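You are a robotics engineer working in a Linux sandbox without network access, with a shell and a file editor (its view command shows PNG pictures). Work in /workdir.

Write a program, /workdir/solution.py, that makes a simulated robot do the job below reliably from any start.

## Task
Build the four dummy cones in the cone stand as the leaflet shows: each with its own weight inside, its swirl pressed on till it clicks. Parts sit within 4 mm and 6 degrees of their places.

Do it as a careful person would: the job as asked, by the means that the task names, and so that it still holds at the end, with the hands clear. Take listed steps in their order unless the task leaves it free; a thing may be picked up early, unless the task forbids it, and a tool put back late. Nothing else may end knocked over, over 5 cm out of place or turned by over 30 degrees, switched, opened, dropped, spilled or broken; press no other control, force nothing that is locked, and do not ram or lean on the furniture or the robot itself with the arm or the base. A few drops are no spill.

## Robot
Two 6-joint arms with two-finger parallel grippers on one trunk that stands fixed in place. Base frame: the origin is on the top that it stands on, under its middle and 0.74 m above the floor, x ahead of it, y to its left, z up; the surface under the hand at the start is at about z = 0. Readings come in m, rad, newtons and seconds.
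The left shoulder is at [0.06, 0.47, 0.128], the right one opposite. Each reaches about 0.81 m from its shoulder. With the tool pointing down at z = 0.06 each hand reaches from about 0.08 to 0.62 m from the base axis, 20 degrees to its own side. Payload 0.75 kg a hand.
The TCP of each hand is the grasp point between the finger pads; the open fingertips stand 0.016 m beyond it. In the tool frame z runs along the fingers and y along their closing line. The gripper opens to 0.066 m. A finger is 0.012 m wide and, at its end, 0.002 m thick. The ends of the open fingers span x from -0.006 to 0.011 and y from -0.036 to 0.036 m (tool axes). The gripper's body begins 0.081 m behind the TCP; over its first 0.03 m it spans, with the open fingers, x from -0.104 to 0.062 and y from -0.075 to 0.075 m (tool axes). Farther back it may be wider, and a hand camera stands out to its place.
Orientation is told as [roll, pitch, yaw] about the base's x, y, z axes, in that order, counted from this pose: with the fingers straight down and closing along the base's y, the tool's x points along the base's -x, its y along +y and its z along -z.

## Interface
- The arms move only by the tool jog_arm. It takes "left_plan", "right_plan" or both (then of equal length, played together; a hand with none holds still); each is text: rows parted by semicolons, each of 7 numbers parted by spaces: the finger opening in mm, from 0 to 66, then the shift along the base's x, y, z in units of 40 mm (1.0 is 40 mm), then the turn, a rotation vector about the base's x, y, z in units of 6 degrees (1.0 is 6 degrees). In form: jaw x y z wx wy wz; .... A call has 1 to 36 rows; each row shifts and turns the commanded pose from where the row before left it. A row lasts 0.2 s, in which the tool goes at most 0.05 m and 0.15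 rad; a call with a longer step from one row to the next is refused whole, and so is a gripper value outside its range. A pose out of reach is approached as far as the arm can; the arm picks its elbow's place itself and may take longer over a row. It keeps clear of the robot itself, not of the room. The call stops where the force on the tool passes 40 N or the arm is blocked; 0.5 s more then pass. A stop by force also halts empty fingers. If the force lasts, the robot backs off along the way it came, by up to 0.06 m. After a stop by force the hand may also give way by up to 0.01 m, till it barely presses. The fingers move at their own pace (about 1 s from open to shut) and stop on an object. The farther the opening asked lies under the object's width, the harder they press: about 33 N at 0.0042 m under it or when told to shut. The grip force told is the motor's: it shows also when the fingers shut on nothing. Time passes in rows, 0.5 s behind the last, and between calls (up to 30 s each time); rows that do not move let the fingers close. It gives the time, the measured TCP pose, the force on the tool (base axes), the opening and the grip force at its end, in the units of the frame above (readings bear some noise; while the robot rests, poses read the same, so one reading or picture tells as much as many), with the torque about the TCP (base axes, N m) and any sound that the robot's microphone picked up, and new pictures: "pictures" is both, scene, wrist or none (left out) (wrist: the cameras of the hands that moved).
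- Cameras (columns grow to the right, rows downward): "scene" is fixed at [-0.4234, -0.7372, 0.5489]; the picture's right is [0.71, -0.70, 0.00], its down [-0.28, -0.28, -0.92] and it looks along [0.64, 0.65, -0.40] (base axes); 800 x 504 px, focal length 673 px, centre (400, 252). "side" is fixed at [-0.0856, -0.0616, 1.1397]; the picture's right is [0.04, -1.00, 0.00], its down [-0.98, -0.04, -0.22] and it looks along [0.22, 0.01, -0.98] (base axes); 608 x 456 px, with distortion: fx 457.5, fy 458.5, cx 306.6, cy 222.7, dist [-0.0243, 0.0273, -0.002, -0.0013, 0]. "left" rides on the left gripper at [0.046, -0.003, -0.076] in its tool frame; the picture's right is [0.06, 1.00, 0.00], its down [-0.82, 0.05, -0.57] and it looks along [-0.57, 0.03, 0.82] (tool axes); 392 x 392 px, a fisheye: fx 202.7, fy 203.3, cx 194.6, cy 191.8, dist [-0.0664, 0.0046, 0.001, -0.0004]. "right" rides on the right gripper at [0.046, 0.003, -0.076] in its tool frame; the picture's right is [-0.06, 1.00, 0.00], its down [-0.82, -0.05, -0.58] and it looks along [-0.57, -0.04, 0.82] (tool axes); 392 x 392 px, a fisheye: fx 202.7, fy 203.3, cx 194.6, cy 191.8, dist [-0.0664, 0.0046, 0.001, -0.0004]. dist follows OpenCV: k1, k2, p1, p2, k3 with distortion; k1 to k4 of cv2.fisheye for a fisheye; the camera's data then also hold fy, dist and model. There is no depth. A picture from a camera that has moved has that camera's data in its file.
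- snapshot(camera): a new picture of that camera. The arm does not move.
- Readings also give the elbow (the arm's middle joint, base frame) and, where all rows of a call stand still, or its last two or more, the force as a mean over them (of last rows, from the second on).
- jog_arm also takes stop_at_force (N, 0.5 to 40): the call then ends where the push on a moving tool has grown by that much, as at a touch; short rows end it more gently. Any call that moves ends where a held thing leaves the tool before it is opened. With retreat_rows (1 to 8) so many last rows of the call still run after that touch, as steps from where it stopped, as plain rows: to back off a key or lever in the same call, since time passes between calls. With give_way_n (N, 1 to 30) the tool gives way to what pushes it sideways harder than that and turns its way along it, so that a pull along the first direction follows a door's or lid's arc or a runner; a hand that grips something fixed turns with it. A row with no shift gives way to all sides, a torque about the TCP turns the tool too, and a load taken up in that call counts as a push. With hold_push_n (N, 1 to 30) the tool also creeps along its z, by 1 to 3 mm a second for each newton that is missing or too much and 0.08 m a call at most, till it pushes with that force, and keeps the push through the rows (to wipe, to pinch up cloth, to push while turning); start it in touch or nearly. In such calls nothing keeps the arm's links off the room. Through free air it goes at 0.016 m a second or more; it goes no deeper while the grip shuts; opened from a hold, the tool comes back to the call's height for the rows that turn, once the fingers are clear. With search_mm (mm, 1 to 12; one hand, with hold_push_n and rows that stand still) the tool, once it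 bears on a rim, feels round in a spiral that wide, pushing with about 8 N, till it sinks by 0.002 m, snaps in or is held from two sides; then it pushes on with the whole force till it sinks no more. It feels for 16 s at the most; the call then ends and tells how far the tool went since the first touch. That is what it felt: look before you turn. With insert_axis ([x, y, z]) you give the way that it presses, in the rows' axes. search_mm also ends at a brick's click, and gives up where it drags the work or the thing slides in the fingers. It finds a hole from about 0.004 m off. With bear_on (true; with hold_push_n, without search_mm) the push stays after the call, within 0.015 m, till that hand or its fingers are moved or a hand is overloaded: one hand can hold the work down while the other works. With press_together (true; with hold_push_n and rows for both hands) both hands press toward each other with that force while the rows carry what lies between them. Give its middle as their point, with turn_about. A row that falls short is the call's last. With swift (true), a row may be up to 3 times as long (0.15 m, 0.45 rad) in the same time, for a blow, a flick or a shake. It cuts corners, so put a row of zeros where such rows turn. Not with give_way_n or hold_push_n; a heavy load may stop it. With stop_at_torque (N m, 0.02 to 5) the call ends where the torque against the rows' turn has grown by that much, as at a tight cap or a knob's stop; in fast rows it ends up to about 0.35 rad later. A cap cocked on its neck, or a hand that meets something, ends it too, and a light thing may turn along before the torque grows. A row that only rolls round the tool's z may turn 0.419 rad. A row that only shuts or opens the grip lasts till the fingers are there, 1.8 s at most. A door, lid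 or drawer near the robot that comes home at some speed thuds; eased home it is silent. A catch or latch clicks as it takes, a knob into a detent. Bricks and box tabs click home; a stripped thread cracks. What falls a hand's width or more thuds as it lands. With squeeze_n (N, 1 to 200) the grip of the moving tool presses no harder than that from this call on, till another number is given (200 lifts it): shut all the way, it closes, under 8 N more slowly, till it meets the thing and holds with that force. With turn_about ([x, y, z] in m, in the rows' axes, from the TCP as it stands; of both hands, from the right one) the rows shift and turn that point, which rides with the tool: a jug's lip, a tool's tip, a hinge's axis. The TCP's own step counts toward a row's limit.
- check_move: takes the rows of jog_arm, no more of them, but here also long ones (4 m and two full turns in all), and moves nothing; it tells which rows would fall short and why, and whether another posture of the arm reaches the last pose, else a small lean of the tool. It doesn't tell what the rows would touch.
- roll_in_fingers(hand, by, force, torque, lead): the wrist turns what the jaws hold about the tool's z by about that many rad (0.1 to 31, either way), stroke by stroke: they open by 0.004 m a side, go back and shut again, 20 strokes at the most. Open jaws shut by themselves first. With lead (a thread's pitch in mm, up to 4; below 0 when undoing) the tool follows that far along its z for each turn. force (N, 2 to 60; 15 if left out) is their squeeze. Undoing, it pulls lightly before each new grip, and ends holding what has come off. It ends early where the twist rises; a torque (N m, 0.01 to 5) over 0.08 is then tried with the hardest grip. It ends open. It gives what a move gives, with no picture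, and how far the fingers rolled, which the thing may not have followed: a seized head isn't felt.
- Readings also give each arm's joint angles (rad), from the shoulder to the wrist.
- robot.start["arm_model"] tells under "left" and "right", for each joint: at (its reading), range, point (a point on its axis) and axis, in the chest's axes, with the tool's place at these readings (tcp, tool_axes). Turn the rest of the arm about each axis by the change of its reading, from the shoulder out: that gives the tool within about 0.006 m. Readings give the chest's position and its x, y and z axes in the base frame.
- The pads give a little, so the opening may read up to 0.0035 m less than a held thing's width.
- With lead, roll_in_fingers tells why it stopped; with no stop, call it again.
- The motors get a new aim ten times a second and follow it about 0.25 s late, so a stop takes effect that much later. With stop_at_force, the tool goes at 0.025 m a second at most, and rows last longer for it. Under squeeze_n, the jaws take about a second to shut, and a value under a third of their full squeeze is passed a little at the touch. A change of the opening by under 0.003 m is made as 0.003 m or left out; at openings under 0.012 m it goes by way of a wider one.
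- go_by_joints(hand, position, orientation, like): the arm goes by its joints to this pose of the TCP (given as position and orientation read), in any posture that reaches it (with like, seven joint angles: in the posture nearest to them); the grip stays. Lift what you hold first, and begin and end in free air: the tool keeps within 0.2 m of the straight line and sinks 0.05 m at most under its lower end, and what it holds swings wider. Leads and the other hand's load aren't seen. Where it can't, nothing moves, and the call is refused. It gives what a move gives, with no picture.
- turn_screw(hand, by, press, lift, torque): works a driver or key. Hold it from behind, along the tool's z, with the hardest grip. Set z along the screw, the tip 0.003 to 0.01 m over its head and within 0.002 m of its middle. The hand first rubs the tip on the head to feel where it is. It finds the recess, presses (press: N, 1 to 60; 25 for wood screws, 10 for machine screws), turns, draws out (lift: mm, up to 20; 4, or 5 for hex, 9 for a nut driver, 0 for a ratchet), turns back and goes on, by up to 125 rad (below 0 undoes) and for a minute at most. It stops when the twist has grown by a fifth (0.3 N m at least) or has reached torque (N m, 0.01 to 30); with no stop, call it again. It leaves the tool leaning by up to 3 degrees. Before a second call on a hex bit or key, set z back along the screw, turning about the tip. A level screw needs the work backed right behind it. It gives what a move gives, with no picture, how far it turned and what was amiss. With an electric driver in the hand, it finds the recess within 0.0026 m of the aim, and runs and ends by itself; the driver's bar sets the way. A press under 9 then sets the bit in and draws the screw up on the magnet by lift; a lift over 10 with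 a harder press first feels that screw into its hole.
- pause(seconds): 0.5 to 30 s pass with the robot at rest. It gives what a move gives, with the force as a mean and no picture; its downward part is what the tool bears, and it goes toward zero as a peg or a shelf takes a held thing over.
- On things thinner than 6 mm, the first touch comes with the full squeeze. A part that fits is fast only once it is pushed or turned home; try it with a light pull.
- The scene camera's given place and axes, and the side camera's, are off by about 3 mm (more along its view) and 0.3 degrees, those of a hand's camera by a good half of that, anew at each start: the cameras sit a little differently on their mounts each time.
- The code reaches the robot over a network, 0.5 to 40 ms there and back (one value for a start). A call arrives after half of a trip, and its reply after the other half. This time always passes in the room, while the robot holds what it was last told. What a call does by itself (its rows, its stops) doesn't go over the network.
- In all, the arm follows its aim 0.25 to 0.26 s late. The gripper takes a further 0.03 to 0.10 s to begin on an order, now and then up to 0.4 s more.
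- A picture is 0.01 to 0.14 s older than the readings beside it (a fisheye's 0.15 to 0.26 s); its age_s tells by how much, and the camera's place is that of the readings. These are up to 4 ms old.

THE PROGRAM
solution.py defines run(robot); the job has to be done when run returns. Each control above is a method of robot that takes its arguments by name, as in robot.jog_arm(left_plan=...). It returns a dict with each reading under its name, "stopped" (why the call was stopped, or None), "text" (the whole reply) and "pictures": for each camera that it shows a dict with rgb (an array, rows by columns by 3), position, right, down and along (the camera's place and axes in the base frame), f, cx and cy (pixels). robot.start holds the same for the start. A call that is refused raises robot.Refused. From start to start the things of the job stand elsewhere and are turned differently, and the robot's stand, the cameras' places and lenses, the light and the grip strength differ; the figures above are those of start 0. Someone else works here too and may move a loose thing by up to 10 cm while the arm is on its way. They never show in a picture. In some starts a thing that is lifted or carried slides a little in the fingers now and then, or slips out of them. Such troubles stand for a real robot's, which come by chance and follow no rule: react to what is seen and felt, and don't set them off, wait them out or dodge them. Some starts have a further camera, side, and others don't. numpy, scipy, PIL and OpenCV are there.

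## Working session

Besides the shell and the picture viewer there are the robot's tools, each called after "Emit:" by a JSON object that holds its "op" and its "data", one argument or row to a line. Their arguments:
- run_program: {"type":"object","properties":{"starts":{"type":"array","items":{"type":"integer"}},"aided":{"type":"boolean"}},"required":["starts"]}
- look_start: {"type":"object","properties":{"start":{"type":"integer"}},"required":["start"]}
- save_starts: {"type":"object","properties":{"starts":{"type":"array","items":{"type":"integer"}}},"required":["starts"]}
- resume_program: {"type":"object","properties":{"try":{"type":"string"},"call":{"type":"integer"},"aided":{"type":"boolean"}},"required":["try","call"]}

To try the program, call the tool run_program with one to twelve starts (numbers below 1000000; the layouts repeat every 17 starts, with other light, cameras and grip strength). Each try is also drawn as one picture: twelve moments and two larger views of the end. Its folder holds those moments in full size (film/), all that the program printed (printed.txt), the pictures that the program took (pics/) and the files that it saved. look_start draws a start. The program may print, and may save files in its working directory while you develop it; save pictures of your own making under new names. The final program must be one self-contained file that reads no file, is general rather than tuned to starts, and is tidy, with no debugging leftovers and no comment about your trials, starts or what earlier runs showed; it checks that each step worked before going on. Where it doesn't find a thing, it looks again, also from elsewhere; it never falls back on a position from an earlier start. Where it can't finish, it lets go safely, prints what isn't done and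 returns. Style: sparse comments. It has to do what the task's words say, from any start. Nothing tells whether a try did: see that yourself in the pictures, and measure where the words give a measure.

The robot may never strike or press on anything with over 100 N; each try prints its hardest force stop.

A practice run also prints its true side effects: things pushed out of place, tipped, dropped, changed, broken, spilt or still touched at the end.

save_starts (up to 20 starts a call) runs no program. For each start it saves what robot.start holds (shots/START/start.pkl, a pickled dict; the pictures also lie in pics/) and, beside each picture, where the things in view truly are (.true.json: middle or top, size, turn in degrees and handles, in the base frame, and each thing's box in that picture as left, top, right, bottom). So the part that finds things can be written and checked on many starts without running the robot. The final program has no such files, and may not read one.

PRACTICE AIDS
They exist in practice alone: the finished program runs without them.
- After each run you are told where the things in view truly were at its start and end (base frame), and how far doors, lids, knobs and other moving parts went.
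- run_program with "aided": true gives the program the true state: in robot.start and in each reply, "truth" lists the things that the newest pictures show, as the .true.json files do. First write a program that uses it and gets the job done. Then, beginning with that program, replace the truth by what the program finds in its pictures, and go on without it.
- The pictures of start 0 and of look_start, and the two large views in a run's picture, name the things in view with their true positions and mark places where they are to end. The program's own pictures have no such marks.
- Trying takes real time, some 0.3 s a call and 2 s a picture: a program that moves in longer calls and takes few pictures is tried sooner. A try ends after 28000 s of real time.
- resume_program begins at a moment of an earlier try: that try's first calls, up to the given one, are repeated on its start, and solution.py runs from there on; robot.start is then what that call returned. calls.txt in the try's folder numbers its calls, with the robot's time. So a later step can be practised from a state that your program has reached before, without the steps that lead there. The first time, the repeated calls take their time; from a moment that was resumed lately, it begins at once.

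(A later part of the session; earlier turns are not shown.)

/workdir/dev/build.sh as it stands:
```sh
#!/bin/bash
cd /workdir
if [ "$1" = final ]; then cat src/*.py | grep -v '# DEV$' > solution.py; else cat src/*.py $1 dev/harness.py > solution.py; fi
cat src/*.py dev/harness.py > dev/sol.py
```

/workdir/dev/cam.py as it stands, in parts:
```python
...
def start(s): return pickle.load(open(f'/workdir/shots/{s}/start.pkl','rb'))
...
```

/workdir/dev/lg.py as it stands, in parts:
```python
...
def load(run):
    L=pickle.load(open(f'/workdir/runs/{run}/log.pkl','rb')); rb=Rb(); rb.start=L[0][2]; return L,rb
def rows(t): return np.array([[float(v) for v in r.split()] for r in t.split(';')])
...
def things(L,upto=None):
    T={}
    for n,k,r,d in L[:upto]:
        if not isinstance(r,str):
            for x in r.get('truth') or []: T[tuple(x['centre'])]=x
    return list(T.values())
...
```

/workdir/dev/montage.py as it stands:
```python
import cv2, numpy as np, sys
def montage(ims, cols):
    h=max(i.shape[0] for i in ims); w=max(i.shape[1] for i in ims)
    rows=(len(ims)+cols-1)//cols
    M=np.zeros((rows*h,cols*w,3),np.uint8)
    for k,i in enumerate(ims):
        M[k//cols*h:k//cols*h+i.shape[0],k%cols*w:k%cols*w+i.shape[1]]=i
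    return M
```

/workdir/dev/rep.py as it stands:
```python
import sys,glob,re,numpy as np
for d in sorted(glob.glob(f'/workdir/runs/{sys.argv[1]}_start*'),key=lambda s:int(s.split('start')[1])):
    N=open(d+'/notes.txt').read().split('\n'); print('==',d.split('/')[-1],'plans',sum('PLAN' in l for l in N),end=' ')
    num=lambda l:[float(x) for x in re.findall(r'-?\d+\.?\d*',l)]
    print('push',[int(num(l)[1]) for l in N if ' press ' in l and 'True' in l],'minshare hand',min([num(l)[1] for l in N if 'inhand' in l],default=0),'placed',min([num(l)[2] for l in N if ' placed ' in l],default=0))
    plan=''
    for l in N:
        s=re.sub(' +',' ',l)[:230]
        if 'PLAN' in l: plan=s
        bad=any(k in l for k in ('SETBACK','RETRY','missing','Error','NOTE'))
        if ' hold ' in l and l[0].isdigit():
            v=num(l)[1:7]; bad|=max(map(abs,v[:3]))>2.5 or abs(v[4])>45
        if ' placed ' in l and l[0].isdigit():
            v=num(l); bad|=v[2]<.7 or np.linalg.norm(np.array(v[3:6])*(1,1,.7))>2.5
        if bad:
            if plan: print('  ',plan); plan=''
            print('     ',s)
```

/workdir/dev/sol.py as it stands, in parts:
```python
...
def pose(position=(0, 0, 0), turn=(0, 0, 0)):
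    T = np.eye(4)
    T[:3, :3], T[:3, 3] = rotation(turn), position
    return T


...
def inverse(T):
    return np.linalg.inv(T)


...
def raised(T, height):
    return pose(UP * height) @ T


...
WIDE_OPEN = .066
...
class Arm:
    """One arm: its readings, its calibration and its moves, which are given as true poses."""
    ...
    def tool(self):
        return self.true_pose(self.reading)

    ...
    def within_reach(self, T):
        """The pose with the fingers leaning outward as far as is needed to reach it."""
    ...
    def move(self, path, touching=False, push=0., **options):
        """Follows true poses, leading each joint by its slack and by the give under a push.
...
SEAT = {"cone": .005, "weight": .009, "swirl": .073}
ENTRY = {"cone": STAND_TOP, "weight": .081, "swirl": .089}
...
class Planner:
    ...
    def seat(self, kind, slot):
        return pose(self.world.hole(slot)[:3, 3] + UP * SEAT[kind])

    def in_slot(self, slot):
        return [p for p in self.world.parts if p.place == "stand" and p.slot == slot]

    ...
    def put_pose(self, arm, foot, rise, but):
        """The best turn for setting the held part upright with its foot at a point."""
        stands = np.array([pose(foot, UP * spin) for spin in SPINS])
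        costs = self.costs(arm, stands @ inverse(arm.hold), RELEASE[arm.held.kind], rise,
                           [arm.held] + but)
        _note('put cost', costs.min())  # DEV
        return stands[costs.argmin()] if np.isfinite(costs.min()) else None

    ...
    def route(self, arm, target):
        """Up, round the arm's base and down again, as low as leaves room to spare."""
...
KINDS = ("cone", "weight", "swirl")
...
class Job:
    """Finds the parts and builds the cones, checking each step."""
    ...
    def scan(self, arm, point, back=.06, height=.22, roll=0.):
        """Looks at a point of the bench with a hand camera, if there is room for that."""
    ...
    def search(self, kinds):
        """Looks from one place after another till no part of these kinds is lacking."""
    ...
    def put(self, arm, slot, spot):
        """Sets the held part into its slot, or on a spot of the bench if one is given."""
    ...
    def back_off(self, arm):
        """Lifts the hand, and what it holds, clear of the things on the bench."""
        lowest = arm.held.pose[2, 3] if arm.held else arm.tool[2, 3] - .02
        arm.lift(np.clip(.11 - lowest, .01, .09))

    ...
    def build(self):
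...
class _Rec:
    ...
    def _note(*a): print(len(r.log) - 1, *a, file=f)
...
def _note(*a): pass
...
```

View /workdir/v/a.png

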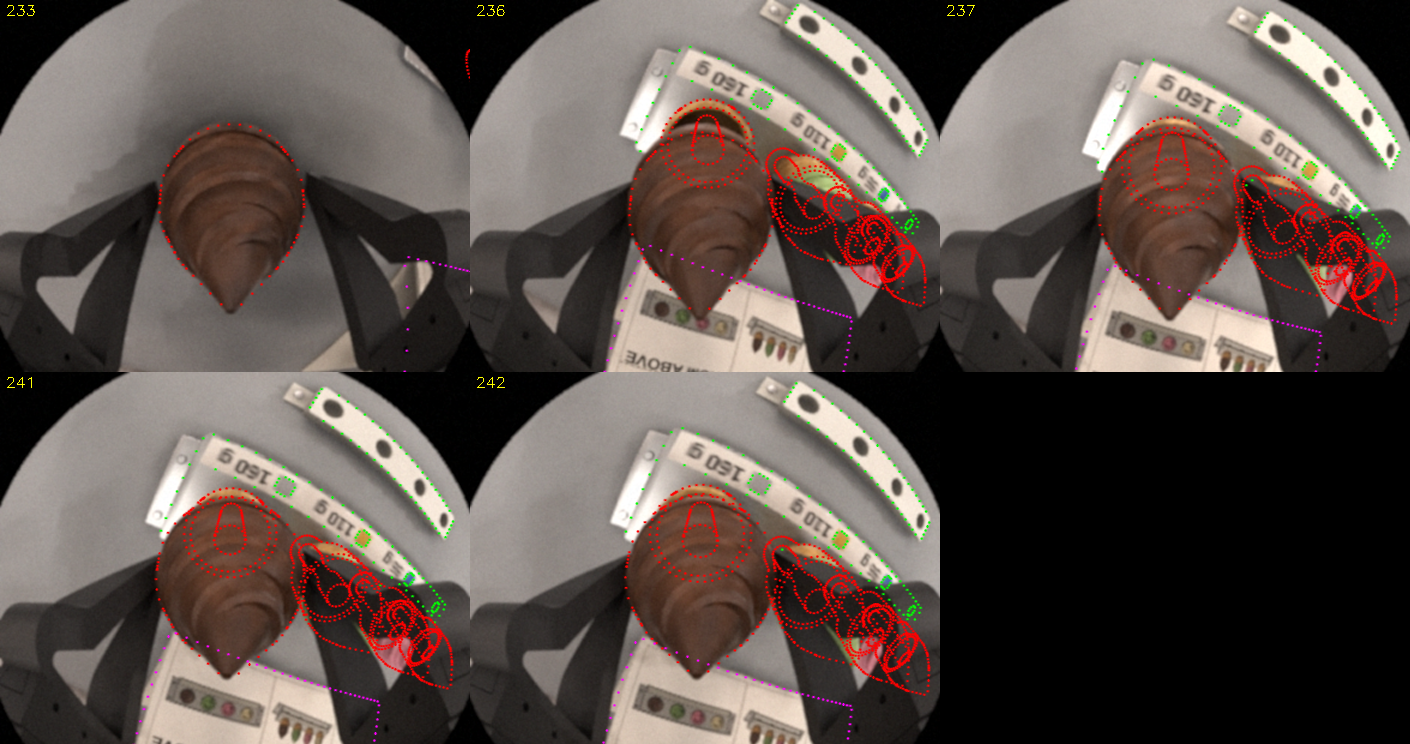

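Emit:
{"op": "run_program", "data": {
  "starts": [13,17,18,19,20,21,22,23,24,25,26,27],
  "aided": true
}}

```text
start 13: the program ran to its end; ended at 445 s after 253 calls; force stops 0; side effects: none; picture: runs/011_start13/film.png
truly, at the start (base frame, m): dummy cone middle [0.245, 0.174, 0.038], turned -119.0 degrees; ballast weight middle [0.205, -0.08, 0.044], turned -90.0 degrees; dummy cone middle [0.265, 0.005, 0.038], turned 58.0 degrees; ballast weight middle [0.205, 0.04, 0.044], turned -90.0 degrees; dummy cone middle [0.216, 0.314, 0.038], turned -87.0 degrees; ballast weight middle [0.205, -0.14, 0.044], turned -90.0 degrees; dummy cone middle [0.408, -0.081, 0.038], turned 109.0 degrees; ballast weight middle [0.205, -0.02, 0.044], turned -90.0 degrees; dummy swirl middle [0.103, -0.27, 0.035], turned 85.0 degrees; dummy swirl middle [0.223, -0.287, 0.035], turned -133.0 degrees; dummy swirl middle [0.501, -0.248, 0.035], turned 17.0 degrees; dummy swirl middle [0.423, -0.369, 0.035], turned -143.0 degrees; leaflet middle [0.596, 0.024, 0.133], turned -94.0 degrees
truly, at the end (base frame, m): dummy cone middle [0.34, -0.17, 0.043], turned -149.0 degrees; ballast weight middle [0.34, 0.07, 0.049], turned -74.0 degrees; dummy cone middle [0.341, -0.01, 0.043], turned 43.0 degrees; ballast weight middle [0.34, -0.009, 0.049], turned -104.0 degrees; dummy cone middle [0.34, 0.071, 0.043], turned -83.0 degrees; ballast weight middle [0.34, -0.091, 0.049], turned -90.0 degrees; dummy cone middle [0.34, -0.09, 0.043], turned 124.0 degrees; ballast weight middle [0.34, -0.17, 0.049], turned -120.0 degrees; dummy swirl middle [0.34, 0.071, 0.108], turned 71.0 degrees; dummy swirl middle [0.341, -0.01, 0.108], turned -117.0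 degrees; dummy swirl middle [0.34, -0.09, 0.108], turned -14.0 degrees; dummy swirl middle [0.34, -0.17, 0.108], turned -113.0 degrees
home: 12

start 17: the program ran to its end; ended at 437 s after 218 calls; force stops 0; side effects: none; picture: runs/011_start17/film.png
truly, at the start (base frame, m): dummy cone middle [0.172, 0.286, 0.038], turned 152.0 degrees; ballast weight middle [0.105, -0.03, 0.044], turned -90.0 degrees; dummy cone middle [0.02, 0.132, 0.038], turned 28.0 degrees; ballast weight middle [0.105, 0.09, 0.044], turned -90.0 degrees; dummy cone middle [0.024, 0.253, 0.038], turned 25.0 degrees; ballast weight middle [0.105, -0.09, 0.044], turned -90.0 degrees; dummy cone middle [0.135, 0.188, 0.038], turned -63.0 degrees; ballast weight middle [0.105, 0.03, 0.044], turned -90.0 degrees; dummy swirl middle [0.124, -0.27, 0.035], turned 35.0 degrees; dummy swirl middle [0.092, -0.167, 0.035], turned -178.0 degrees; dummy swirl middle [0.345, -0.146, 0.035], turned -160.0 degrees; dummy swirl middle [0.262, -0.376, 0.035], turned -30.0 degrees; leaflet middle [0.504, 0.005, 0.133], turned -94.0 degrees
truly, at the end (base frame, m): dummy cone middle [0.241, 0.04, 0.043], turned 138.0 degrees; ballast weight middle [0.241, 0.121, 0.049], turned -60.0 degrees; dummy cone middle [0.24, -0.119, 0.043], turned -13.0 degrees; ballast weight middle [0.241, 0.041, 0.049], turned -74.0 degrees; dummy cone middle [0.241, 0.121, 0.043], turned 72.0 degrees; ballast weight middle [0.239, -0.041, 0.049], turned -105.0 degrees; dummy cone middle [0.24, -0.041, 0.043], turned -62.0 degrees; ballast weight middle [0.24, -0.119, 0.049], turned -107.0 degrees; dummy swirl middle [0.241, 0.121, 0.108], turned 64.0 degrees; dummy swirl middle [0.241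, 0.04, 0.108], turned 172.0 degrees; dummy swirl middle [0.24, -0.041, 0.108], turned -130.0 degrees; dummy swirl middle [0.24, -0.119, 0.108], turned 1.0 degrees
home: 12

start 18: the program ran to its end; ended at 227 s after 114 calls; force stops 0; side effects: none; picture: runs/011_start18/film.png
truly, at the start (base frame, m): dummy cone middle [0.384, 0.307, 0.038], turned 45.0 degrees; ballast weight middle [0.255, 0.07, 0.044], turned -90.0 degrees; dummy cone middle [0.247, 0.365, 0.038], turned -85.0 degrees; ballast weight middle [0.255, 0.19, 0.044], turned -90.0 degrees; dummy cone middle [0.469, 0.212, 0.038], turned 62.0 degrees; ballast weight middle [0.255, 0.01, 0.044], turned -90.0 degrees; dummy cone middle [0.45, 0.117, 0.038], turned -113.0 degrees; ballast weight middle [0.255, 0.13, 0.044], turned -90.0 degrees; dummy swirl middle [0.205, -0.279, 0.035], turned 35.0 degrees; dummy swirl middle [0.411, -0.324, 0.035], turned 161.0 degrees; dummy swirl middle [0.49, -0.142, 0.035], turned 44.0 degrees; dummy swirl middle [0.16, 0.031, 0.035], turned -170.0 degrees; leaflet middle [0.665, 0.099, 0.133], turned -90.0 degrees
truly, at the end (base frame, m): dummy cone middle [0.389, 0.22, 0.043], turned 46.0 degrees; ballast weight middle [0.255, 0.07, 0.044], turned -90.0 degrees; dummy cone middle [0.39, -0.02, 0.043], turned -113.0 degrees; ballast weight middle [0.255, 0.19, 0.044], turned -90.0 degrees; dummy cone middle [0.389, 0.141, 0.043], turned 47.0 degrees; ballast weight middle [0.255, 0.009, 0.044], turned -92.0 degrees; dummy cone middle [0.389, 0.06, 0.043], turned -112.0 degrees; ballast weight middle [0.389, -0.021, 0.049], turned -90.0 degrees; dummy swirl middle [0.205, -0.279, 0.035], turned 35.0 degrees; dummy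 swirl middle [0.411, -0.324, 0.035], turned 161.0 degrees; dummy swirl middle [0.49, -0.142, 0.035], turned 44.0 degrees; dummy swirl middle [0.16, 0.031, 0.035], turned -170.0 degrees
ost %s' % self.lacking([kind]))  # DEV
                             ^^^^^^^^^^^^^^^^^^^^^^^^^^^^^^^^^^^^^^^^^^^^^^^^^^^^
RuntimeError: lost ['brass']

start 19: the program ran to its end; ended at 463 s after 247 calls; force stops 0; side effects: none; picture: runs/011_start19/film.png
truly, at the start (base frame, m): dummy cone middle [0.288, 0.166, 0.038], turned 6.0 degrees; ballast weight middle [0.255, -0.13, 0.044], turned -90.0 degrees; dummy cone middle [0.151, 0.043, 0.038], turned 106.0 degrees; ballast weight middle [0.255, -0.01, 0.044], turned -90.0 degrees; dummy cone middle [0.476, -0.042, 0.038], turned 166.0 degrees; ballast weight middle [0.255, -0.19, 0.044], turned -90.0 degrees; dummy cone middle [0.473, 0.165, 0.038], turned -26.0 degrees; ballast weight middle [0.255, -0.07, 0.044], turned -90.0 degrees; dummy swirl middle [0.346, -0.346, 0.035], turned -164.0 degrees; dummy swirl middle [0.097, -0.264, 0.035], turned 131.0 degrees; dummy swirl middle [0.481, -0.167, 0.035], turned -101.0 degrees; dummy swirl middle [0.203, -0.447, 0.035], turned 119.0 degrees; leaflet middle [0.645, -0.129, 0.133], turned -91.0 degrees
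truly, at the end (base frame, m): dummy cone middle [0.39, -0.22, 0.043], turned -52.0 degrees; ballast weight middle [0.39, 0.021, 0.049], turned -89.0 degrees; dummy cone middle [0.39, 0.021, 0.043], turned 124.0 degrees; ballast weight middle [0.39, -0.06, 0.049], turned -90.0 degrees; dummy cone middle [0.39, -0.06, 0.043], turned 167.0 degrees; ballast weight middle [0.389, -0.14, 0.049], turned -105.0 degrees; dummy cone middle [0.389, -0.141, 0.043], turned -103.0 degrees; ballast weight middle [0.39, -0.22, 0.049], turned -117.0 degrees; dummy swirl middle [0.39, 0.021, 0.108], turned -134.0 degrees; dummy swirl middle [0.39, -0.06, 0.108], turned 101.0 degrees; dummy swirl middle [0.389, -0.141, 0.108], turned -85.0 degrees; dummy swirl middle [0.39, -0.221, 0.108], turned 136.0 degrees
home: 12

start 20: the program ran to its end; ended at 430 s after 241 calls; force stops 0; side effects: none; picture: runs/011_start20/film.png
truly, at the start (base frame, m): dummy cone middle [0.211, 0.21, 0.038], turned 19.0 degrees; ballast weight middle [0.255, -0.13, 0.044], turned -90.0 degrees; dummy cone middle [0.469, -0.083, 0.038], turned 156.0 degrees; ballast weight middle [0.255, -0.01, 0.044], turned -90.0 degrees; dummy cone middle [0.347, 0.107, 0.038], turned 143.0 degrees; ballast weight middle [0.255, -0.19, 0.044], turned -90.0 degrees; dummy cone middle [0.397, 0.204, 0.038], turned -169.0 degrees; ballast weight middle [0.255, -0.07, 0.044], turned -90.0 degrees; dummy swirl middle [0.374, -0.498, 0.035], turned 35.0 degrees; dummy swirl middle [0.306, -0.33, 0.035], turned 137.0 degrees; dummy swirl middle [0.257, -0.491, 0.035], turned 28.0 degrees; dummy swirl middle [0.517, -0.355, 0.035], turned -90.0 degrees; leaflet middle [0.645, -0.016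, 0.133], turned -94.0 degrees
truly, at the end (base frame, m): dummy cone middle [0.39, 0.021, 0.043], turned 33.0 degrees; ballast weight middle [0.39, 0.021, 0.049], turned -90.0 degrees; dummy cone middle [0.39, -0.059, 0.043], turned 157.0 degrees; ballast weight middle [0.39, -0.059, 0.049], turned -90.0 degrees; dummy cone middle [0.39, -0.14, 0.043], turned 120.0 degrees; ballast weight middle [0.39, -0.14, 0.049], turned -104.0 degrees; dummy cone middle [0.39, -0.22, 0.043], turned 131.0 degrees; ballast weight middle [0.389, -0.22, 0.049], turned -118.0 degrees; dummy swirl middle [0.39, 0.021, 0.108], turned 94.0 degrees; dummy swirl middle [0.39, -0.059, 0.108], turned 152.0 degrees; dummy swirl middle [0.39, -0.14, 0.108], turned 73.0 degrees; dummy swirl middle [0.39, -0.22, 0.108], turned -75.0 degrees
home: 12

start 21: the program ran to its end; ended at 153 s after 68 calls; force stops 0; side effects: none; picture: runs/011_start21/film.png
truly, at the start (base frame, m): dummy cone middle [0.342, 0.272, 0.038], turned -141.0 degrees; ballast weight middle [0.205, 0.02, 0.044], turned -90.0 degrees; dummy cone middle [0.25, 0.397, 0.038], turned 72.0 degrees; ballast weight middle [0.205, 0.14, 0.044], turned -90.0 degrees; dummy cone middle [0.337, 0.424, 0.038], turned 113.0 degrees; ballast weight middle [0.205, -0.04, 0.044], turned -90.0 degrees; dummy cone middle [0.123, 0.18, 0.038], turned -22.0 degrees; ballast weight middle [0.205, 0.08, 0.044], turned -90.0 degrees; dummy swirl middle [0.434, -0.152, 0.035], turned 179.0 degrees; dummy swirl middle [0.346, -0.239, 0.035], turned -133.0 degrees; dummy swirl middle [0.44, 0.112, 0.035], turned 75.0 degrees; dummy swirl middle [0.342, -0.363, 0.035], turned 31.0 degrees; leaflet middle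 [0.591, 0.071, 0.133], turned -88.0 degrees
truly, at the end (base frame, m): dummy cone middle [0.423, 0.167, 0.023], turned -129.0 degrees; ballast weight middle [0.205, 0.02, 0.044], turned -90.0 degrees; dummy cone middle [0.25, 0.397, 0.038], turned 72.0 degrees; ballast weight middle [0.205, 0.14, 0.044], turned -90.0 degrees; dummy cone middle [0.337, 0.424, 0.038], turned 113.0 degrees; ballast weight middle [0.205, -0.04, 0.044], turned -90.0 degrees; dummy cone middle [0.34, -0.07, 0.043], turned -14.0 degrees; ballast weight middle [0.205, 0.08, 0.044], turned -90.0 degrees; dummy swirl middle [0.434, -0.152, 0.035], turned 179.0 degrees; dummy swirl middle [0.346, -0.239, 0.035], turned -133.0 degrees; dummy swirl middle [0.445, 0.11, 0.035], turned 70.0 degrees; dummy swirl middle [0.342, -0.363, 0.035], turned 31.0 degrees
lost %s' % self.lacking([kind]))  # DEV
                             ^^^^^^^^^^^^^^^^^^^^^^^^^^^^^^^^^^^^^^^^^^^^^^^^^^^^
RuntimeError: lost ['cone']

start 22: the program ran to its end; ended at 419 s after 208 calls; force stops 0; side effects: none; picture: runs/011_start22/film.png
truly, at the start (base frame, m): dummy cone middle [0.088, 0.073, 0.038], turned -46.0 degrees; ballast weight middle [0.205, -0.03, 0.044], turned -90.0 degrees; dummy cone middle [0.165, 0.204, 0.038], turned -77.0 degrees; ballast weight middle [0.205, 0.09, 0.044], turned -90.0 degrees; dummy cone middle [0.421, 0.297, 0.038], turned -147.0 degrees; ballast weight middle [0.205, -0.09, 0.044], turned -90.0 degrees; dummy cone middle [0.014, 0.208, 0.038], turned 134.0 degrees; ballast weight middle [0.205, 0.03, 0.044], turned -90.0 degrees; dummy swirl middle [0.417, -0.12, 0.035], turned 4.0 degrees; dummy swirl middle [0.302, -0.261, 0.035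], turned -148.0 degrees; dummy swirl middle [0.195, -0.272, 0.035], turned -173.0 degrees; dummy swirl middle [0.079, -0.115, 0.035], turned 100.0 degrees; leaflet middle [0.582, 0.028, 0.133], turned -92.0 degrees
truly, at the end (base frame, m): dummy cone middle [0.34, -0.041, 0.043], turned -63.0 degrees; ballast weight middle [0.34, 0.121, 0.049], turned -60.0 degrees; dummy cone middle [0.34, 0.121, 0.043], turned -47.0 degrees; ballast weight middle [0.34, 0.041, 0.049], turned -75.0 degrees; dummy cone middle [0.339, -0.12, 0.043], turned -173.0 degrees; ballast weight middle [0.34, -0.04, 0.049], turned -106.0 degrees; dummy cone middle [0.34, 0.04, 0.043], turned 173.0 degrees; ballast weight middle [0.34, -0.119, 0.049], turned -120.0 degrees; dummy swirl middle [0.34, 0.121, 0.108], turned -72.0 degrees; dummy swirl middle [0.34, 0.04, 0.108], turned -132.0 degrees; dummy swirl middle [0.34, -0.041, 0.108], turned -175.0 degrees; dummy swirl middle [0.339, -0.12, 0.108], turned 71.0 degrees
home: 12

start 23: the program ran to its end; ended at 421 s after 235 calls; force stops 0; side effects: none; picture: runs/011_start23/film.png
truly, at the start (base frame, m): dummy cone middle [0.371, 0.211, 0.038], turned 102.0 degrees; ballast weight middle [0.155, -0.03, 0.044], turned -90.0 degrees; dummy cone middle [0.202, 0.404, 0.038], turned -49.0 degrees; ballast weight middle [0.155, 0.09, 0.044], turned -90.0 degrees; dummy cone middle [0.034, 0.11, 0.038], turned 133.0 degrees; ballast weight middle [0.155, -0.09, 0.044], turned -90.0 degrees; dummy cone middle [0.196, 0.279, 0.038], turned 93.0 degrees; ballast weight middle [0.155, 0.03, 0.044], turned -90.0 degrees; dummy swirl middle [0.257, -0.382, 0.035], turned 109.0 degrees; dummy swirl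 middle [0.118, -0.189, 0.035], turned -140.0 degrees; dummy swirl middle [0.343, -0.308, 0.035], turned -158.0 degrees; dummy swirl middle [0.464, -0.19, 0.035], turned -83.0 degrees; leaflet middle [0.562, 0.074, 0.133], turned -91.0 degrees
truly, at the end (base frame, m): dummy cone middle [0.289, -0.12, 0.043], turned 73.0 degrees; ballast weight middle [0.29, 0.12, 0.049], turned -75.0 degrees; dummy cone middle [0.29, 0.041, 0.043], turned -78.0 degrees; ballast weight middle [0.29, 0.04, 0.049], turned -76.0 degrees; dummy cone middle [0.289, -0.04, 0.043], turned 164.0 degrees; ballast weight middle [0.289, -0.04, 0.049], turned -105.0 degrees; dummy cone middle [0.29, 0.121, 0.043], turned 96.0 degrees; ballast weight middle [0.289, -0.12, 0.049], turned -105.0 degrees; dummy swirl middle [0.29, 0.121, 0.108], turned 154.0 degrees; dummy swirl middle [0.29, 0.041, 0.108], turned -153.0 degrees; dummy swirl middle [0.289, -0.04, 0.108], turned -128.0 degrees; dummy swirl middle [0.289, -0.12, 0.108], turned -98.0 degrees
home: 12

start 24: the program ran to its end; ended at 489 s after 242 calls; force stops 0; side effects: none; picture: runs/011_start24/film.png
truly, at the start (base frame, m): dummy cone middle [0.133, 0.024, 0.038], turned -149.0 degrees; ballast weight middle [0.255, -0.03, 0.044], turned -90.0 degrees; dummy cone middle [0.564, 0.222, 0.038], turned 30.0 degrees; ballast weight middle [0.255, 0.09, 0.044], turned -90.0 degrees; dummy cone middle [0.221, 0.403, 0.038], turned -33.0 degrees; ballast weight middle [0.255, -0.09, 0.044], turned -90.0 degrees; dummy cone middle [0.365, 0.274, 0.038], turned -9.0 degrees; ballast weight middle [0.255, 0.03, 0.044], turned -90.0 degrees; dummy swirl middle [0.465, -0.399, 0.035], turned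 162.0 degrees; dummy swirl middle [0.38, -0.391, 0.035], turned -107.0 degrees; dummy swirl middle [0.069, -0.156, 0.035], turned -69.0 degrees; dummy swirl middle [0.238, -0.41, 0.035], turned 125.0 degrees; leaflet middle [0.573, -0.049, 0.133], turned -93.0 degrees
truly, at the end (base frame, m): dummy cone middle [0.391, -0.04, 0.043], turned -179.0 degrees; ballast weight middle [0.389, 0.12, 0.049], turned -59.0 degrees; dummy cone middle [0.39, -0.119, 0.043], turned 15.0 degrees; ballast weight middle [0.39, 0.041, 0.049], turned -75.0 degrees; dummy cone middle [0.389, 0.12, 0.043], turned -47.0 degrees; ballast weight middle [0.391, -0.039, 0.049], turned -104.0 degrees; dummy cone middle [0.39, 0.041, 0.043], turned -39.0 degrees; ballast weight middle [0.39, -0.119, 0.049], turned -121.0 degrees; dummy swirl middle [0.389, 0.12, 0.108], turned -108.0 degrees; dummy swirl middle [0.39, 0.041, 0.108], turned -63.0 degrees; dummy swirl middle [0.391, -0.04, 0.108], turned -100.0 degrees; dummy swirl middle [0.39, -0.119, 0.108], turned 155.0 degrees
home: 12

start 25: the program ran to its end; ended at 431 s after 209 calls; force stops 0; side effects: none; picture: runs/011_start25/film.png
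truly, at the start (base frame, m): dummy cone middle [0.115, 0.324, 0.038], turned 164.0 degrees; ballast weight middle [0.255, 0.02, 0.044], turned -90.0 degrees; dummy cone middle [0.198, 0.301, 0.038], turned -84.0 degrees; ballast weight middle [0.255, 0.14, 0.044], turned -90.0 degrees; dummy cone middle [0.142, 0.154, 0.038], turned -6.0 degrees; ballast weight middle [0.255, -0.04, 0.044], turned -90.0 degrees; dummy cone middle [0.287, 0.315, 0.038], turned 123.0 degrees; ballast weight middle [0.255, 0.08, 0.044], turned -90.0 degrees; dummy swirl middle [0.517, -0.223, 0.035], turned 158.0 degrees; dummy swirl middle [0.128, -0.179, 0.035], turned 108.0 degrees; dummy swirl middle [0.464, 0.105, 0.035], turned 180.0 degrees; dummy swirl middle [0.353, -0.192, 0.035], turned -87.0 degrees; leaflet middle [0.623, 0.138, 0.133], turned -85.0 degrees
truly, at the end (base frame, m): dummy cone middle [0.39, 0.17, 0.043], turned 177.0 degrees; ballast weight middle [0.39, 0.17, 0.049], turned -77.0 degrees; dummy cone middle [0.391, 0.09, 0.043], turned -85.0 degrees; ballast weight middle [0.391, 0.089, 0.049], turned -75.0 degrees; dummy cone middle [0.389, 0.01, 0.043], turned 12.0 degrees; ballast weight middle [0.389, 0.01, 0.049], turned -74.0 degrees; dummy cone middle [0.389, -0.07, 0.043], turned 94.0 degrees; ballast weight middle [0.389, -0.07, 0.049], turned -120.0 degrees; dummy swirl middle [0.39, 0.17, 0.108], turned -127.0 degrees; dummy swirl middle [0.391, 0.09, 0.108], turned 152.0 degrees; dummy swirl middle [0.389, 0.01, 0.108], turned -91.0 degrees; dummy swirl middle [0.389, -0.07, 0.108], turned -88.0 degrees
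home: 12

start 26: the program ran to its end; ended at 328 s after 142 calls; force stops 0; side effects: none; picture: runs/011_start26/film.png
truly, at the start (base frame, m): dummy cone middle [0.487, 0.226, 0.038], turned 21.0 degrees; ballast weight middle [0.255, -0.08, 0.044], turned -90.0 degrees; dummy cone middle [0.286, 0.416, 0.038], turned -11.0 degrees; ballast weight middle [0.255, 0.04, 0.044], turned -90.0 degrees; dummy cone middle [0.412, 0.383, 0.038], turned -2.0 degrees; ballast weight middle [0.255, -0.14, 0.044], turned -90.0 degrees; dummy cone middle [0.242, 0.18, 0.038], turned 141.0 degrees; ballast weight middle [0.255, -0.02, 0.044], turned -90.0 degrees; dummy swirl middle [0.079, -0.182, 0.035], turned -115.0 degrees; dummy swirl middle [0.256, -0.349, 0.035], turned 123.0 degrees; dummy swirl middle [0.477, -0.104, 0.035], turned -62.0 degrees; dummy swirl middle [0.388, -0.303, 0.035], turned 2.0 degrees; leaflet middle [0.645, -0.069, 0.133], turned -89.0 degrees
truly, at the end (base frame, m): dummy cone middle [0.39, -0.01, 0.043], turned -39.0 degrees; ballast weight middle [0.255, -0.08, 0.044], turned -90.0 degrees; dummy cone middle [0.389, 0.07, 0.043], turned -33.0 degrees; ballast weight middle [-0.056, -0.001, 0.009], turned 7.0 degrees; dummy cone middle [0.389, -0.09, 0.043], turned -91.0 degrees; ballast weight middle [0.255, -0.14, 0.044], turned -90.0 degrees; dummy cone middle [0.39, -0.169, 0.043], turned 96.0 degrees; ballast weight middle [0.255, -0.02, 0.044], turned -90.0 degrees; dummy swirl middle [0.079, -0.182, 0.035], turned -115.0 degrees; dummy swirl middle [0.256, -0.349, 0.035], turned 123.0 degrees; dummy swirl middle [0.477, -0.104, 0.035], turned -62.0 degrees; dummy swirl middle [0.388, -0.303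, 0.035], turned 2.0 degrees
lost %s' % self.lacking([kind]))  # DEV
                             ^^^^^^^^^^^^^^^^^^^^^^^^^^^^^^^^^^^^^^^^^^^^^^^^^^^^
RuntimeError: lost ['blue']

start 27: the program ran to its end; ended at 528 s after 284 calls; force stops 0; side effects: none; picture: runs/011_start27/film.png
truly, at the start (base frame, m): dummy cone middle [0.302, 0.202, 0.038], turned 20.0 degrees; ballast weight middle [0.255, -0.03, 0.044], turned -90.0 degrees; dummy cone middle [0.487, 0.088, 0.038], turned -91.0 degrees; ballast weight middle [0.255, 0.09, 0.044], turned -90.0 degrees; dummy cone middle [0.536, 0.364, 0.038], turned 129.0 degrees; ballast weight middle [0.255, -0.09, 0.044], turned -90.0 degrees; dummy cone middle [0.38, 0.288, 0.038], turned 105.0 degrees; ballast weight middle [0.255, 0.03, 0.044], turned -90.0 degrees; dummy swirl middle [0.101, -0.055, 0.035], turned 45.0 degrees; dummy swirl middle [0.353, -0.405, 0.035], turned -73.0 degrees; dummy swirl middle [0.568, -0.377, 0.035], turned -163.0 degrees; dummy swirl middle [0.274, -0.256, 0.035], turned -166.0 degrees; leaflet middle [0.649, 0.069, 0.133], turned -92.0 degrees
truly, at the end (base frame, m): dummy cone middle [0.389, 0.12, 0.043], turned 25.0 degrees; ballast weight middle [0.389, 0.12, 0.049], turned -57.0 degrees; dummy cone middle [0.39, -0.121, 0.043], turned -106.0 degrees; ballast weight middle [0.39, 0.04, 0.049], turned -86.0 degrees; dummy cone middle [0.39, 0.041, 0.043], turned 99.0 degrees; ballast weight middle [0.39, -0.039, 0.049], turned -91.0 degrees; dummy cone middle [0.39, -0.039, 0.043], turned 43.0 degrees; ballast weight middle [0.39, -0.121, 0.049], turned -119.0 degrees; dummy swirl middle [0.389, 0.12, 0.108], turned -179.0 degrees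; dummy swirl middle [0.39, 0.041, 0.108], turned -28.0 degrees; dummy swirl middle [0.39, -0.039, 0.108], turned -119.0 degrees; dummy swirl middle [0.39, -0.121, 0.108], turned -167.0 degrees
home: 12
```

```bash
cd /workdir && python3 dev/rep.py 011 | cut -c1-120; cd dev; cat > tr.py <<'E'
import sys; from lg import *
run,a,b,name=sys.argv[1],int(sys.argv[2]),int(sys.argv[3]),sys.argv[4]
L,rb=load(run); seen=set(tuple(x['centre']) for x in things(L,a))
for i in range(a,min(b,len(L))):
    n,k,r,d=L[i]
    if isinstance(r,str): print(i,r); continue
    s='left' if 'left_plan' in k else 'right' if 'right_plan' in k else None
    new=[x for x in r.get('truth') or [] if name in x['name'] and tuple(x['centre']) not in seen]
    seen|={tuple(x['centre']) for x in new}
    if s: print(i,s[0],len(rows(k[s+'_plan'])),r[s+'_position'],r[s+'_grip_width'],(r['stopped'] or '')[:100],r.get('heard') or '',[(x['centre'],x.get('tilt')) for x in new])
E
python3 - <<'E'
from lg import *
L,rb=load('011_start21'); print(things(L)[-1])
E
```

```text
== 011_start13 plans 13 push [27, 33, 20, 27] minshare hand 0.58 placed 0.86
   31 PLAN cone 0 0.0 left 0 None
      33 missing cone [220. 312. -0.4]
      33 SETBACK the cone is not where it was [None, None]
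   81 PLAN blue 1 0.2 right 10 None
      101 RETRY the right arm does not get to its place None
   166 PLAN cream 0 0.9 right 20 None
      173 hold [ -9.5 -0.2 5.3 -2.7 -22.1 0.9] 0.0524
      176 RETRY the cream does not go down stopped in row 5 (right hand): the force on the tool changed by as much as wa
      183 RETRY the cream does not go down stopped in row 5 (right hand): the force on the tool changed by as much as wa
      186 hold [ 9. 0.2 -4.4 -1.6 34.4 0.6] 0.0524
   233 PLAN brown 3 0.0 right 0 None
      239 hold [-4.4 0.1 3.5 0.8 -6.6 0. ] 0.0527
      240 hold [ 4.7 -0.2 -3.9 2.9 -2.4 0. ] 0.0527
== 011_start17 plans 12 push [27, 33, 20, 12] minshare hand 0.6 placed 0.78
   140 PLAN cream 0 1.2 right 25 None
      147 hold [-10.9 -0.5 5.7 -3. -93.8 1. ] 0.0524
      152 RETRY the cream does not go down stopped in row 5 (right hand): the force on the tool changed by as much as wa
      163 RETRY the cream does not go down stopped in row 4 (right hand): the force on the tool changed by as much as wa
      166 hold [ 9.8 0.1 -4.8 -0.4 144.7 0.3] 0.0524
== 011_start18 plans 6 push [] minshare hand 0.78 placed 0.88
   85 PLAN brass 2 0.2 left 10 None
      92 RETRY the left arm was stopped on its way stopped in row 1 (left hand): the held thing left the tool; the comma
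      92 SETBACK the left arm was stopped on its way ['stopped in row 1 (left hand): the held thing left the tool; the c
       if self.lacking([kind]): raise RuntimeError('lost %s' % self.lacking([kind])) # DEV
      RuntimeError: lost ['brass']
== 011_start19 plans 14 push [33, 33, 20, 20] minshare hand 0.63 placed 0.77
== 011_start20 plans 13 push [33, 20, 20, 20] minshare hand 0.76 placed 0.79
   103 PLAN blue 1 0.2 right 5 None
      117 RETRY the blue does not go down stopped in row 3 (right hand): the force on the tool changed by as much as was
== 011_start21 plans 2 push [] minshare hand 0.82 placed 0.99
   13 PLAN cone 3 0.8 left 20 None
      27 RETRY the left arm does not get to its place None
   38 PLAN cone 2 0.0 left 5 None
      46 RETRY the left arm was stopped on its way stopped in row 13 (left hand): the held thing left the tool; the comm
      46 SETBACK the left arm was stopped on its way ['stopped in row 13 (left hand): the held thing left the tool; the 
       if self.lacking([kind]): raise RuntimeError('lost %s' % self.lacking([kind])) # DEV
      RuntimeError: lost ['cone']
== 011_start22 plans 12 push [20, 33, 27, 20] minshare hand 0.57 placed 0.79
== 011_start23 plans 12 push [33, 33, 27, 27] minshare hand 0.54 placed 0.74
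   75 PLAN blue 1 0.0 left 0 None
      88 RETRY the left arm does not get to its place None
   166 PLAN cream 0 1.5 right 25 None
      173 hold [-9.3 -0.2 4.7 -0.6 -4.7 0.3] 0.0521
      174 hold [ 9.6 -0. -5.4 0.1 73.7 -0.1] 0.0521
== 011_start24 plans 14 push [27, 33, 20, 33] minshare hand 0.67 placed 0.8
   72 PLAN cone 3 2.9 left 40 None
      83 RETRY the cone does not go down stopped in row 4 (left hand): the force on the tool changed by as much as was a
== 011_start25 plans 13 push [20, 33, 20, 27] minshare hand 0.74 placed 0.86
== 011_start26 plans 8 push [] minshare hand 0.86 placed 0.95
   114 PLAN blue 1 0.5 right 15 None
      120 RETRY the right arm was stopped on its way stopped in row 5 (right hand): the held thing left the tool; the co
      120 SETBACK the right arm was stopped on its way [None, 'stopped in row 5 (right hand): the held thing left the to
       if self.lacking([kind]): raise RuntimeError('lost %s' % self.lacking([kind])) # DEV
      RuntimeError: lost ['blue']
== 011_start27 plans 15 push [33, 27, 33, 12] minshare hand 0.64 placed 0.65
   184 PLAN pink 1 0.8 right 20 None
      193 hold [ -1. -0.3 1.7 -10. 91.2 4.7] 0.0529
   222 PLAN cream 0 0.4 left 5 None
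      234 hold [ -3.9 0.4 1.4 0.9 -71.2 -0. ] 0.0531
      248 placed cream 0 0.65 [ 0.3 0.4 5.7 3.5 7.7 -0. ]
      248 RETRY the cream swirl did not click None
      248 SETBACK the cream swirl did not click [None, None]
   249 PLAN cream 0 0.7 left -10 None
      258 hold [ 2.4 -0. -1.8 -1.5 118.3 -0.1] 0.0531
{'name': 'dummy cone', 'centre': [0.423, 0.167, 0.023], 'size': [0.055, 0.055, 0.076], 'yaw': -129.0, 'tilt': 79, 'foot_top_z': [-0.011, 0.058]}
```

```bash
cd /workdir/dev; python3 tr.py 011_start18 88 98 weight | cut -c1-260; python3 tr.py 011_start21 42 52 dummy| cut -c1-260;  python3 tr.py 011_start26 116 142 weight| cut -c1-260; python3 - <<'E'
from lg import *
L,rb=load('011_start21'); print(L[46][2]['text'][:600])
E
```

```text
88 l 8 [0.2603, 0.0107, 0.0736] 0.036   []
89 l 1 [0.2614, 0.01, 0.0761] 0.036   []
90 l 2 [0.262, 0.0095, 0.078] 0.0172   [([0.256, 0.01, 0.045], 1)]
91 l 4 [0.2634, 0.008, 0.1072] 0.0139   []
92 l 9 [0.264, 0.0074, 0.1128] 0.0 stopped in row 1 (left hand): the held thing left the tool; the commanded pose is now the measured o  [([0.255, 0.009, 0.044], 0)]
93 l 2 [0.2637, 0.0077, 0.1128] 0.03   []
94 l 2 [0.2636, 0.0074, 0.1191] 0.03   []
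95 l 6 [0.2579, 0.0253, 0.2136] 0.066   []
96 l 7 [0.2112, 0.1378, 0.2251] 0.066   []
97 l 19 [0.2826, 0.5499, 0.2213] 0.066   []
42 l 1 [0.3421, 0.2708, 0.072] 0.0635   []
43 l 1 [0.3439, 0.2687, 0.0736] 0.0635   []
44 l 2 [0.3441, 0.2686, 0.0738] 0.0524   []
45 l 4 [0.3439, 0.2674, 0.1031] 0.0524   [([0.342, 0.271, 0.068], 0)]
46 l 17 [0.3494, 0.0082, 0.1754] 0.0 stopped in row 13 (left hand): the held thing left the tool; the commanded pose is now the measured   [([0.424, 0.167, 0.024], 81), ([0.445, 0.11, 0.035], 0)]
47 l 2 [0.3488, 0.0078, 0.1754] 0.0301   [([0.423, 0.167, 0.023], 79)]
48 l 2 [0.3483, 0.0087, 0.1803] 0.0301   []
49 l 4 [0.3372, 0.0286, 0.2287] 0.066   []
50 l 7 [0.2717, 0.13, 0.2217] 0.066   []
51 l 19 [0.2943, 0.5415, 0.2272] 0.066   []
116 r 1 [0.2581, 0.0375, 0.1107] 0.0364   []
117 r 8 [0.2578, 0.0364, 0.0832] 0.0364   []
118 r 2 [0.2577, 0.0364, 0.0828] 0.0166   []
119 r 4 [0.258, 0.0372, 0.1118] 0.0166   [([0.255, 0.04, 0.059], 1)]
120 r 9 [0.3329, 0.017, 0.1776] 0.0 stopped in row 5 (right hand): the held thing left the tool; the commanded pose is now the measured  thud [([0.085, 0.016, 0.009], 90)]
121 r 2 [0.3329, 0.017, 0.1775] 0.0299   [([-0.03, 0.002, 0.009], 90)]
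122 r 2 [0.3335, 0.0174, 0.1811] 0.0299   [([-0.056, -0.001, 0.009], 90)]
123 r 5 [0.3224, -0.0017, 0.2208] 0.0659   []
124 r 7 [0.2629, -0.1066, 0.2301] 0.0659   []
125 r 21 [0.2856, -0.5396, 0.2259] 0.0659   []
128 r 12 [0.5249, -0.4719, 0.2371] 0.0659   []
129 r 11 [0.4866, -0.2382, 0.2492] 0.0659   []
130 r 11 [0.3223, -0.0633, 0.2493] 0.0659   []
131 r 12 [0.0811, -0.1062, 0.2606] 0.0659   []
132 r 9 [0.0713, -0.2876, 0.2558] 0.0659   []
133 r 10 [0.2348, -0.3701, 0.245] 0.0659   []
134 r 10 [0.2323, -0.5806, 0.2463] 0.0659   []
135 r 3 [0.2839, -0.5389, 0.2201] 0.0659   []
136 l 11 [0.5259, 0.4719, 0.2366] 0.0644   []
137 l 11 [0.4875, 0.2357, 0.2473] 0.0644   []
138 l 11 [0.3218, 0.0614, 0.2483] 0.0644   []
139 l 12 [0.0824, 0.1048, 0.2581] 0.0644   []
140 l 9 [0.0713, 0.2885, 0.2545] 0.0644   []
141 l 10 [0.236, 0.3707, 0.2443] 0.0644   []
time: 100.6
left_position: [0.3494, 0.0082, 0.1754]
left_orientation: [-0.025, -0.08, -1.063]
left_wrist_force: [-0.2, 2.2, 0.0]
left_ft_torque: [0.07, 0.1, 0.01]
left_grip_width: 0.0
left_finger_force: 6.2
left_joint angles: [1.0, 0.672, 0.0, 0.737, 0.028, 1.656, -0.059]
left_elbow: [0.1859, 0.2739, 0.326]
right_position: [0.2875, -0.5462, 0.245]
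right_orientation: [-0.017, -0.028, -0.311]
right_wrist_force: [0.3, -0.3, 0.2]
right_ft_torque: [0.01, 0.02, -0.02]
right_grip_width: 0.066
right_finger_force: 0.1
right_joint angles: [-0.309, -0.41, 0.0, 1.922, -0.017, 1.602, 0.0]
right_elbow: [-0.
```

View /workdir/runs/011_start26/film.png

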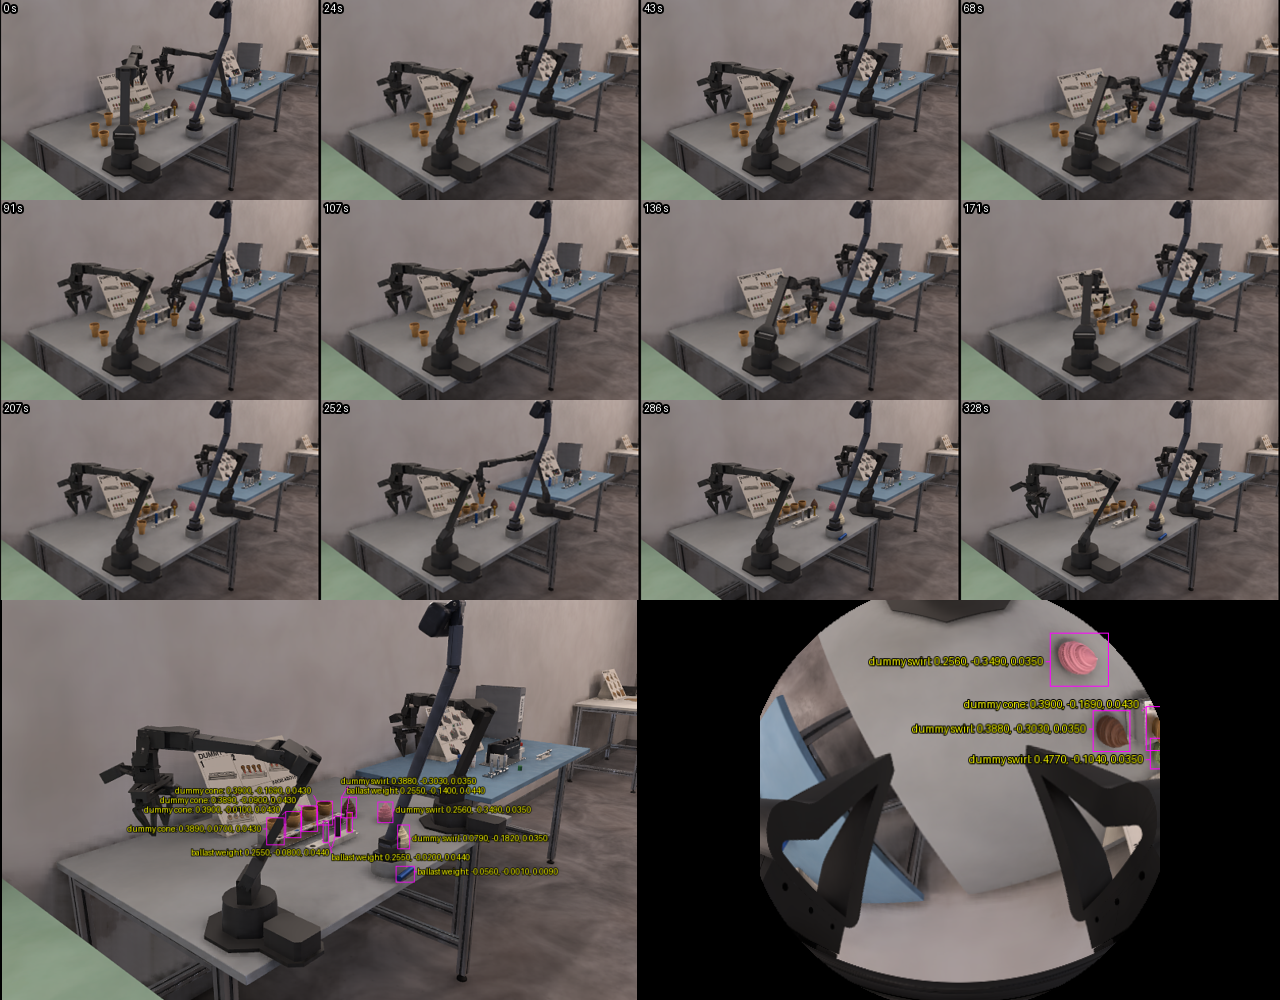

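```bash
cd /workdir/dev; python3 - <<'E'
from lg import *
L,rb=load('011_start21'); m=rb.start['arm_model']['left']
for k in m: print(k,m[k])
a=Arm(rb,'left'); print(a.upper,a.fore,a.hand)
E
cat > x2.py <<'E'


def run(robot):
    rng = np.random.default_rng(int(abs(robot.start["pictures"]["scene"]["position"][0]) * 1e7))
    job = Job(robot); k = KINDS[DROPKIND]; put = job.put; n = [0]
    class Done(BaseException): pass
    def dropping(arm, slot, spot):
        part = arm.held
        if part.kind != k: return put(arm, slot, spot)
        depth = ENTRY[k] - SEAT[k] if spot is None else 0.
        foot = (job.planner.seat(k, slot) if spot is None else spot)[:3, 3]
        stand = job.planner.put_pose(arm, foot, depth + .008, job.planner.in_slot(slot))
        path = job.planner.route(arm, arm.within_reach(raised(stand, depth + .025) @ inverse(arm.hold)))
        cut = rng.integers(0, len(path)); text = arm.plan_text
        def opened(tw):
            d = text(tw); key = list(d)[0]; R = d[key].split(';')
            d[key] = ';'.join(r if i < cut else ' '.join(['66'] + r.split()[1:]) for i, r in enumerate(R)); return d
        arm.plan_text = opened; arm.move(path[:cut + 4], picture=True); del arm.plan_text
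        arm.jaw = WIDE_OPEN; arm.held = None; _note('DROP', part.name, cut, len(path))
        part.pose = pose((3, 3, 0)); part.home = True; part.slot = slot; part.place = 'gone'
        job.back_off(arm)
        job.scan(arm, arm.tool[:3, 3], .02); job.unread = []
        n[0] += 1
        if n[0] == 4:
            job.lacking = lambda kinds: ['x']; job.read_pictures = lambda: None; job.search([k]); raise Done
    job.put = dropping
    try: job.build()
    except Done: pass
E
cd ..; (echo "DROPKIND = 0"; cat dev/x2.py) > dev/x2k.py; bash dev/build.sh dev/x2k.py
```

```text
at [0.85469, -0.03979, 0.0, 1.38579, 0.00157, 1.80729, 0.85504]
range [[-3.05433, 3.05433], [-1.81514, 1.22173], [0.0, 0.0], [0.03491, 3.10669], [-3.05433, 3.05433], [-1.8326, 2.19911], [-3.05433, 3.05433]]
point [[0.06, 0.47, -0.048], [0.06, 0.47, 0.0], [0.06, 0.47, 0.0], [0.0912, 0.4341, 0.3022], [0.2192, 0.2871, 0.3468], [0.2832, 0.2135, 0.369], [0.2823, 0.2143, 0.2643]]
axis [[0.0, 0.0, -1.0], [0.7543, 0.6565, 0.0], [0.0, 0.0, 0.0], [0.7543, 0.6565, 0.0], [-0.64, 0.7353, -0.2229], [0.7546, 0.6562, -0.0016], [0.0088, -0.0077, 0.9999]]
slides [False, False, False, False, False, False, False]
tcp [0.2815, 0.2151, 0.1693]
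tool_axes [[-1.0, -0.0009, 0.008], [-0.0008, 1.0, 0.0077], [-0.008, 0.0077, -0.9999]]
0.30592007126045195 0.29998433292423793 0.19971364500203784
```

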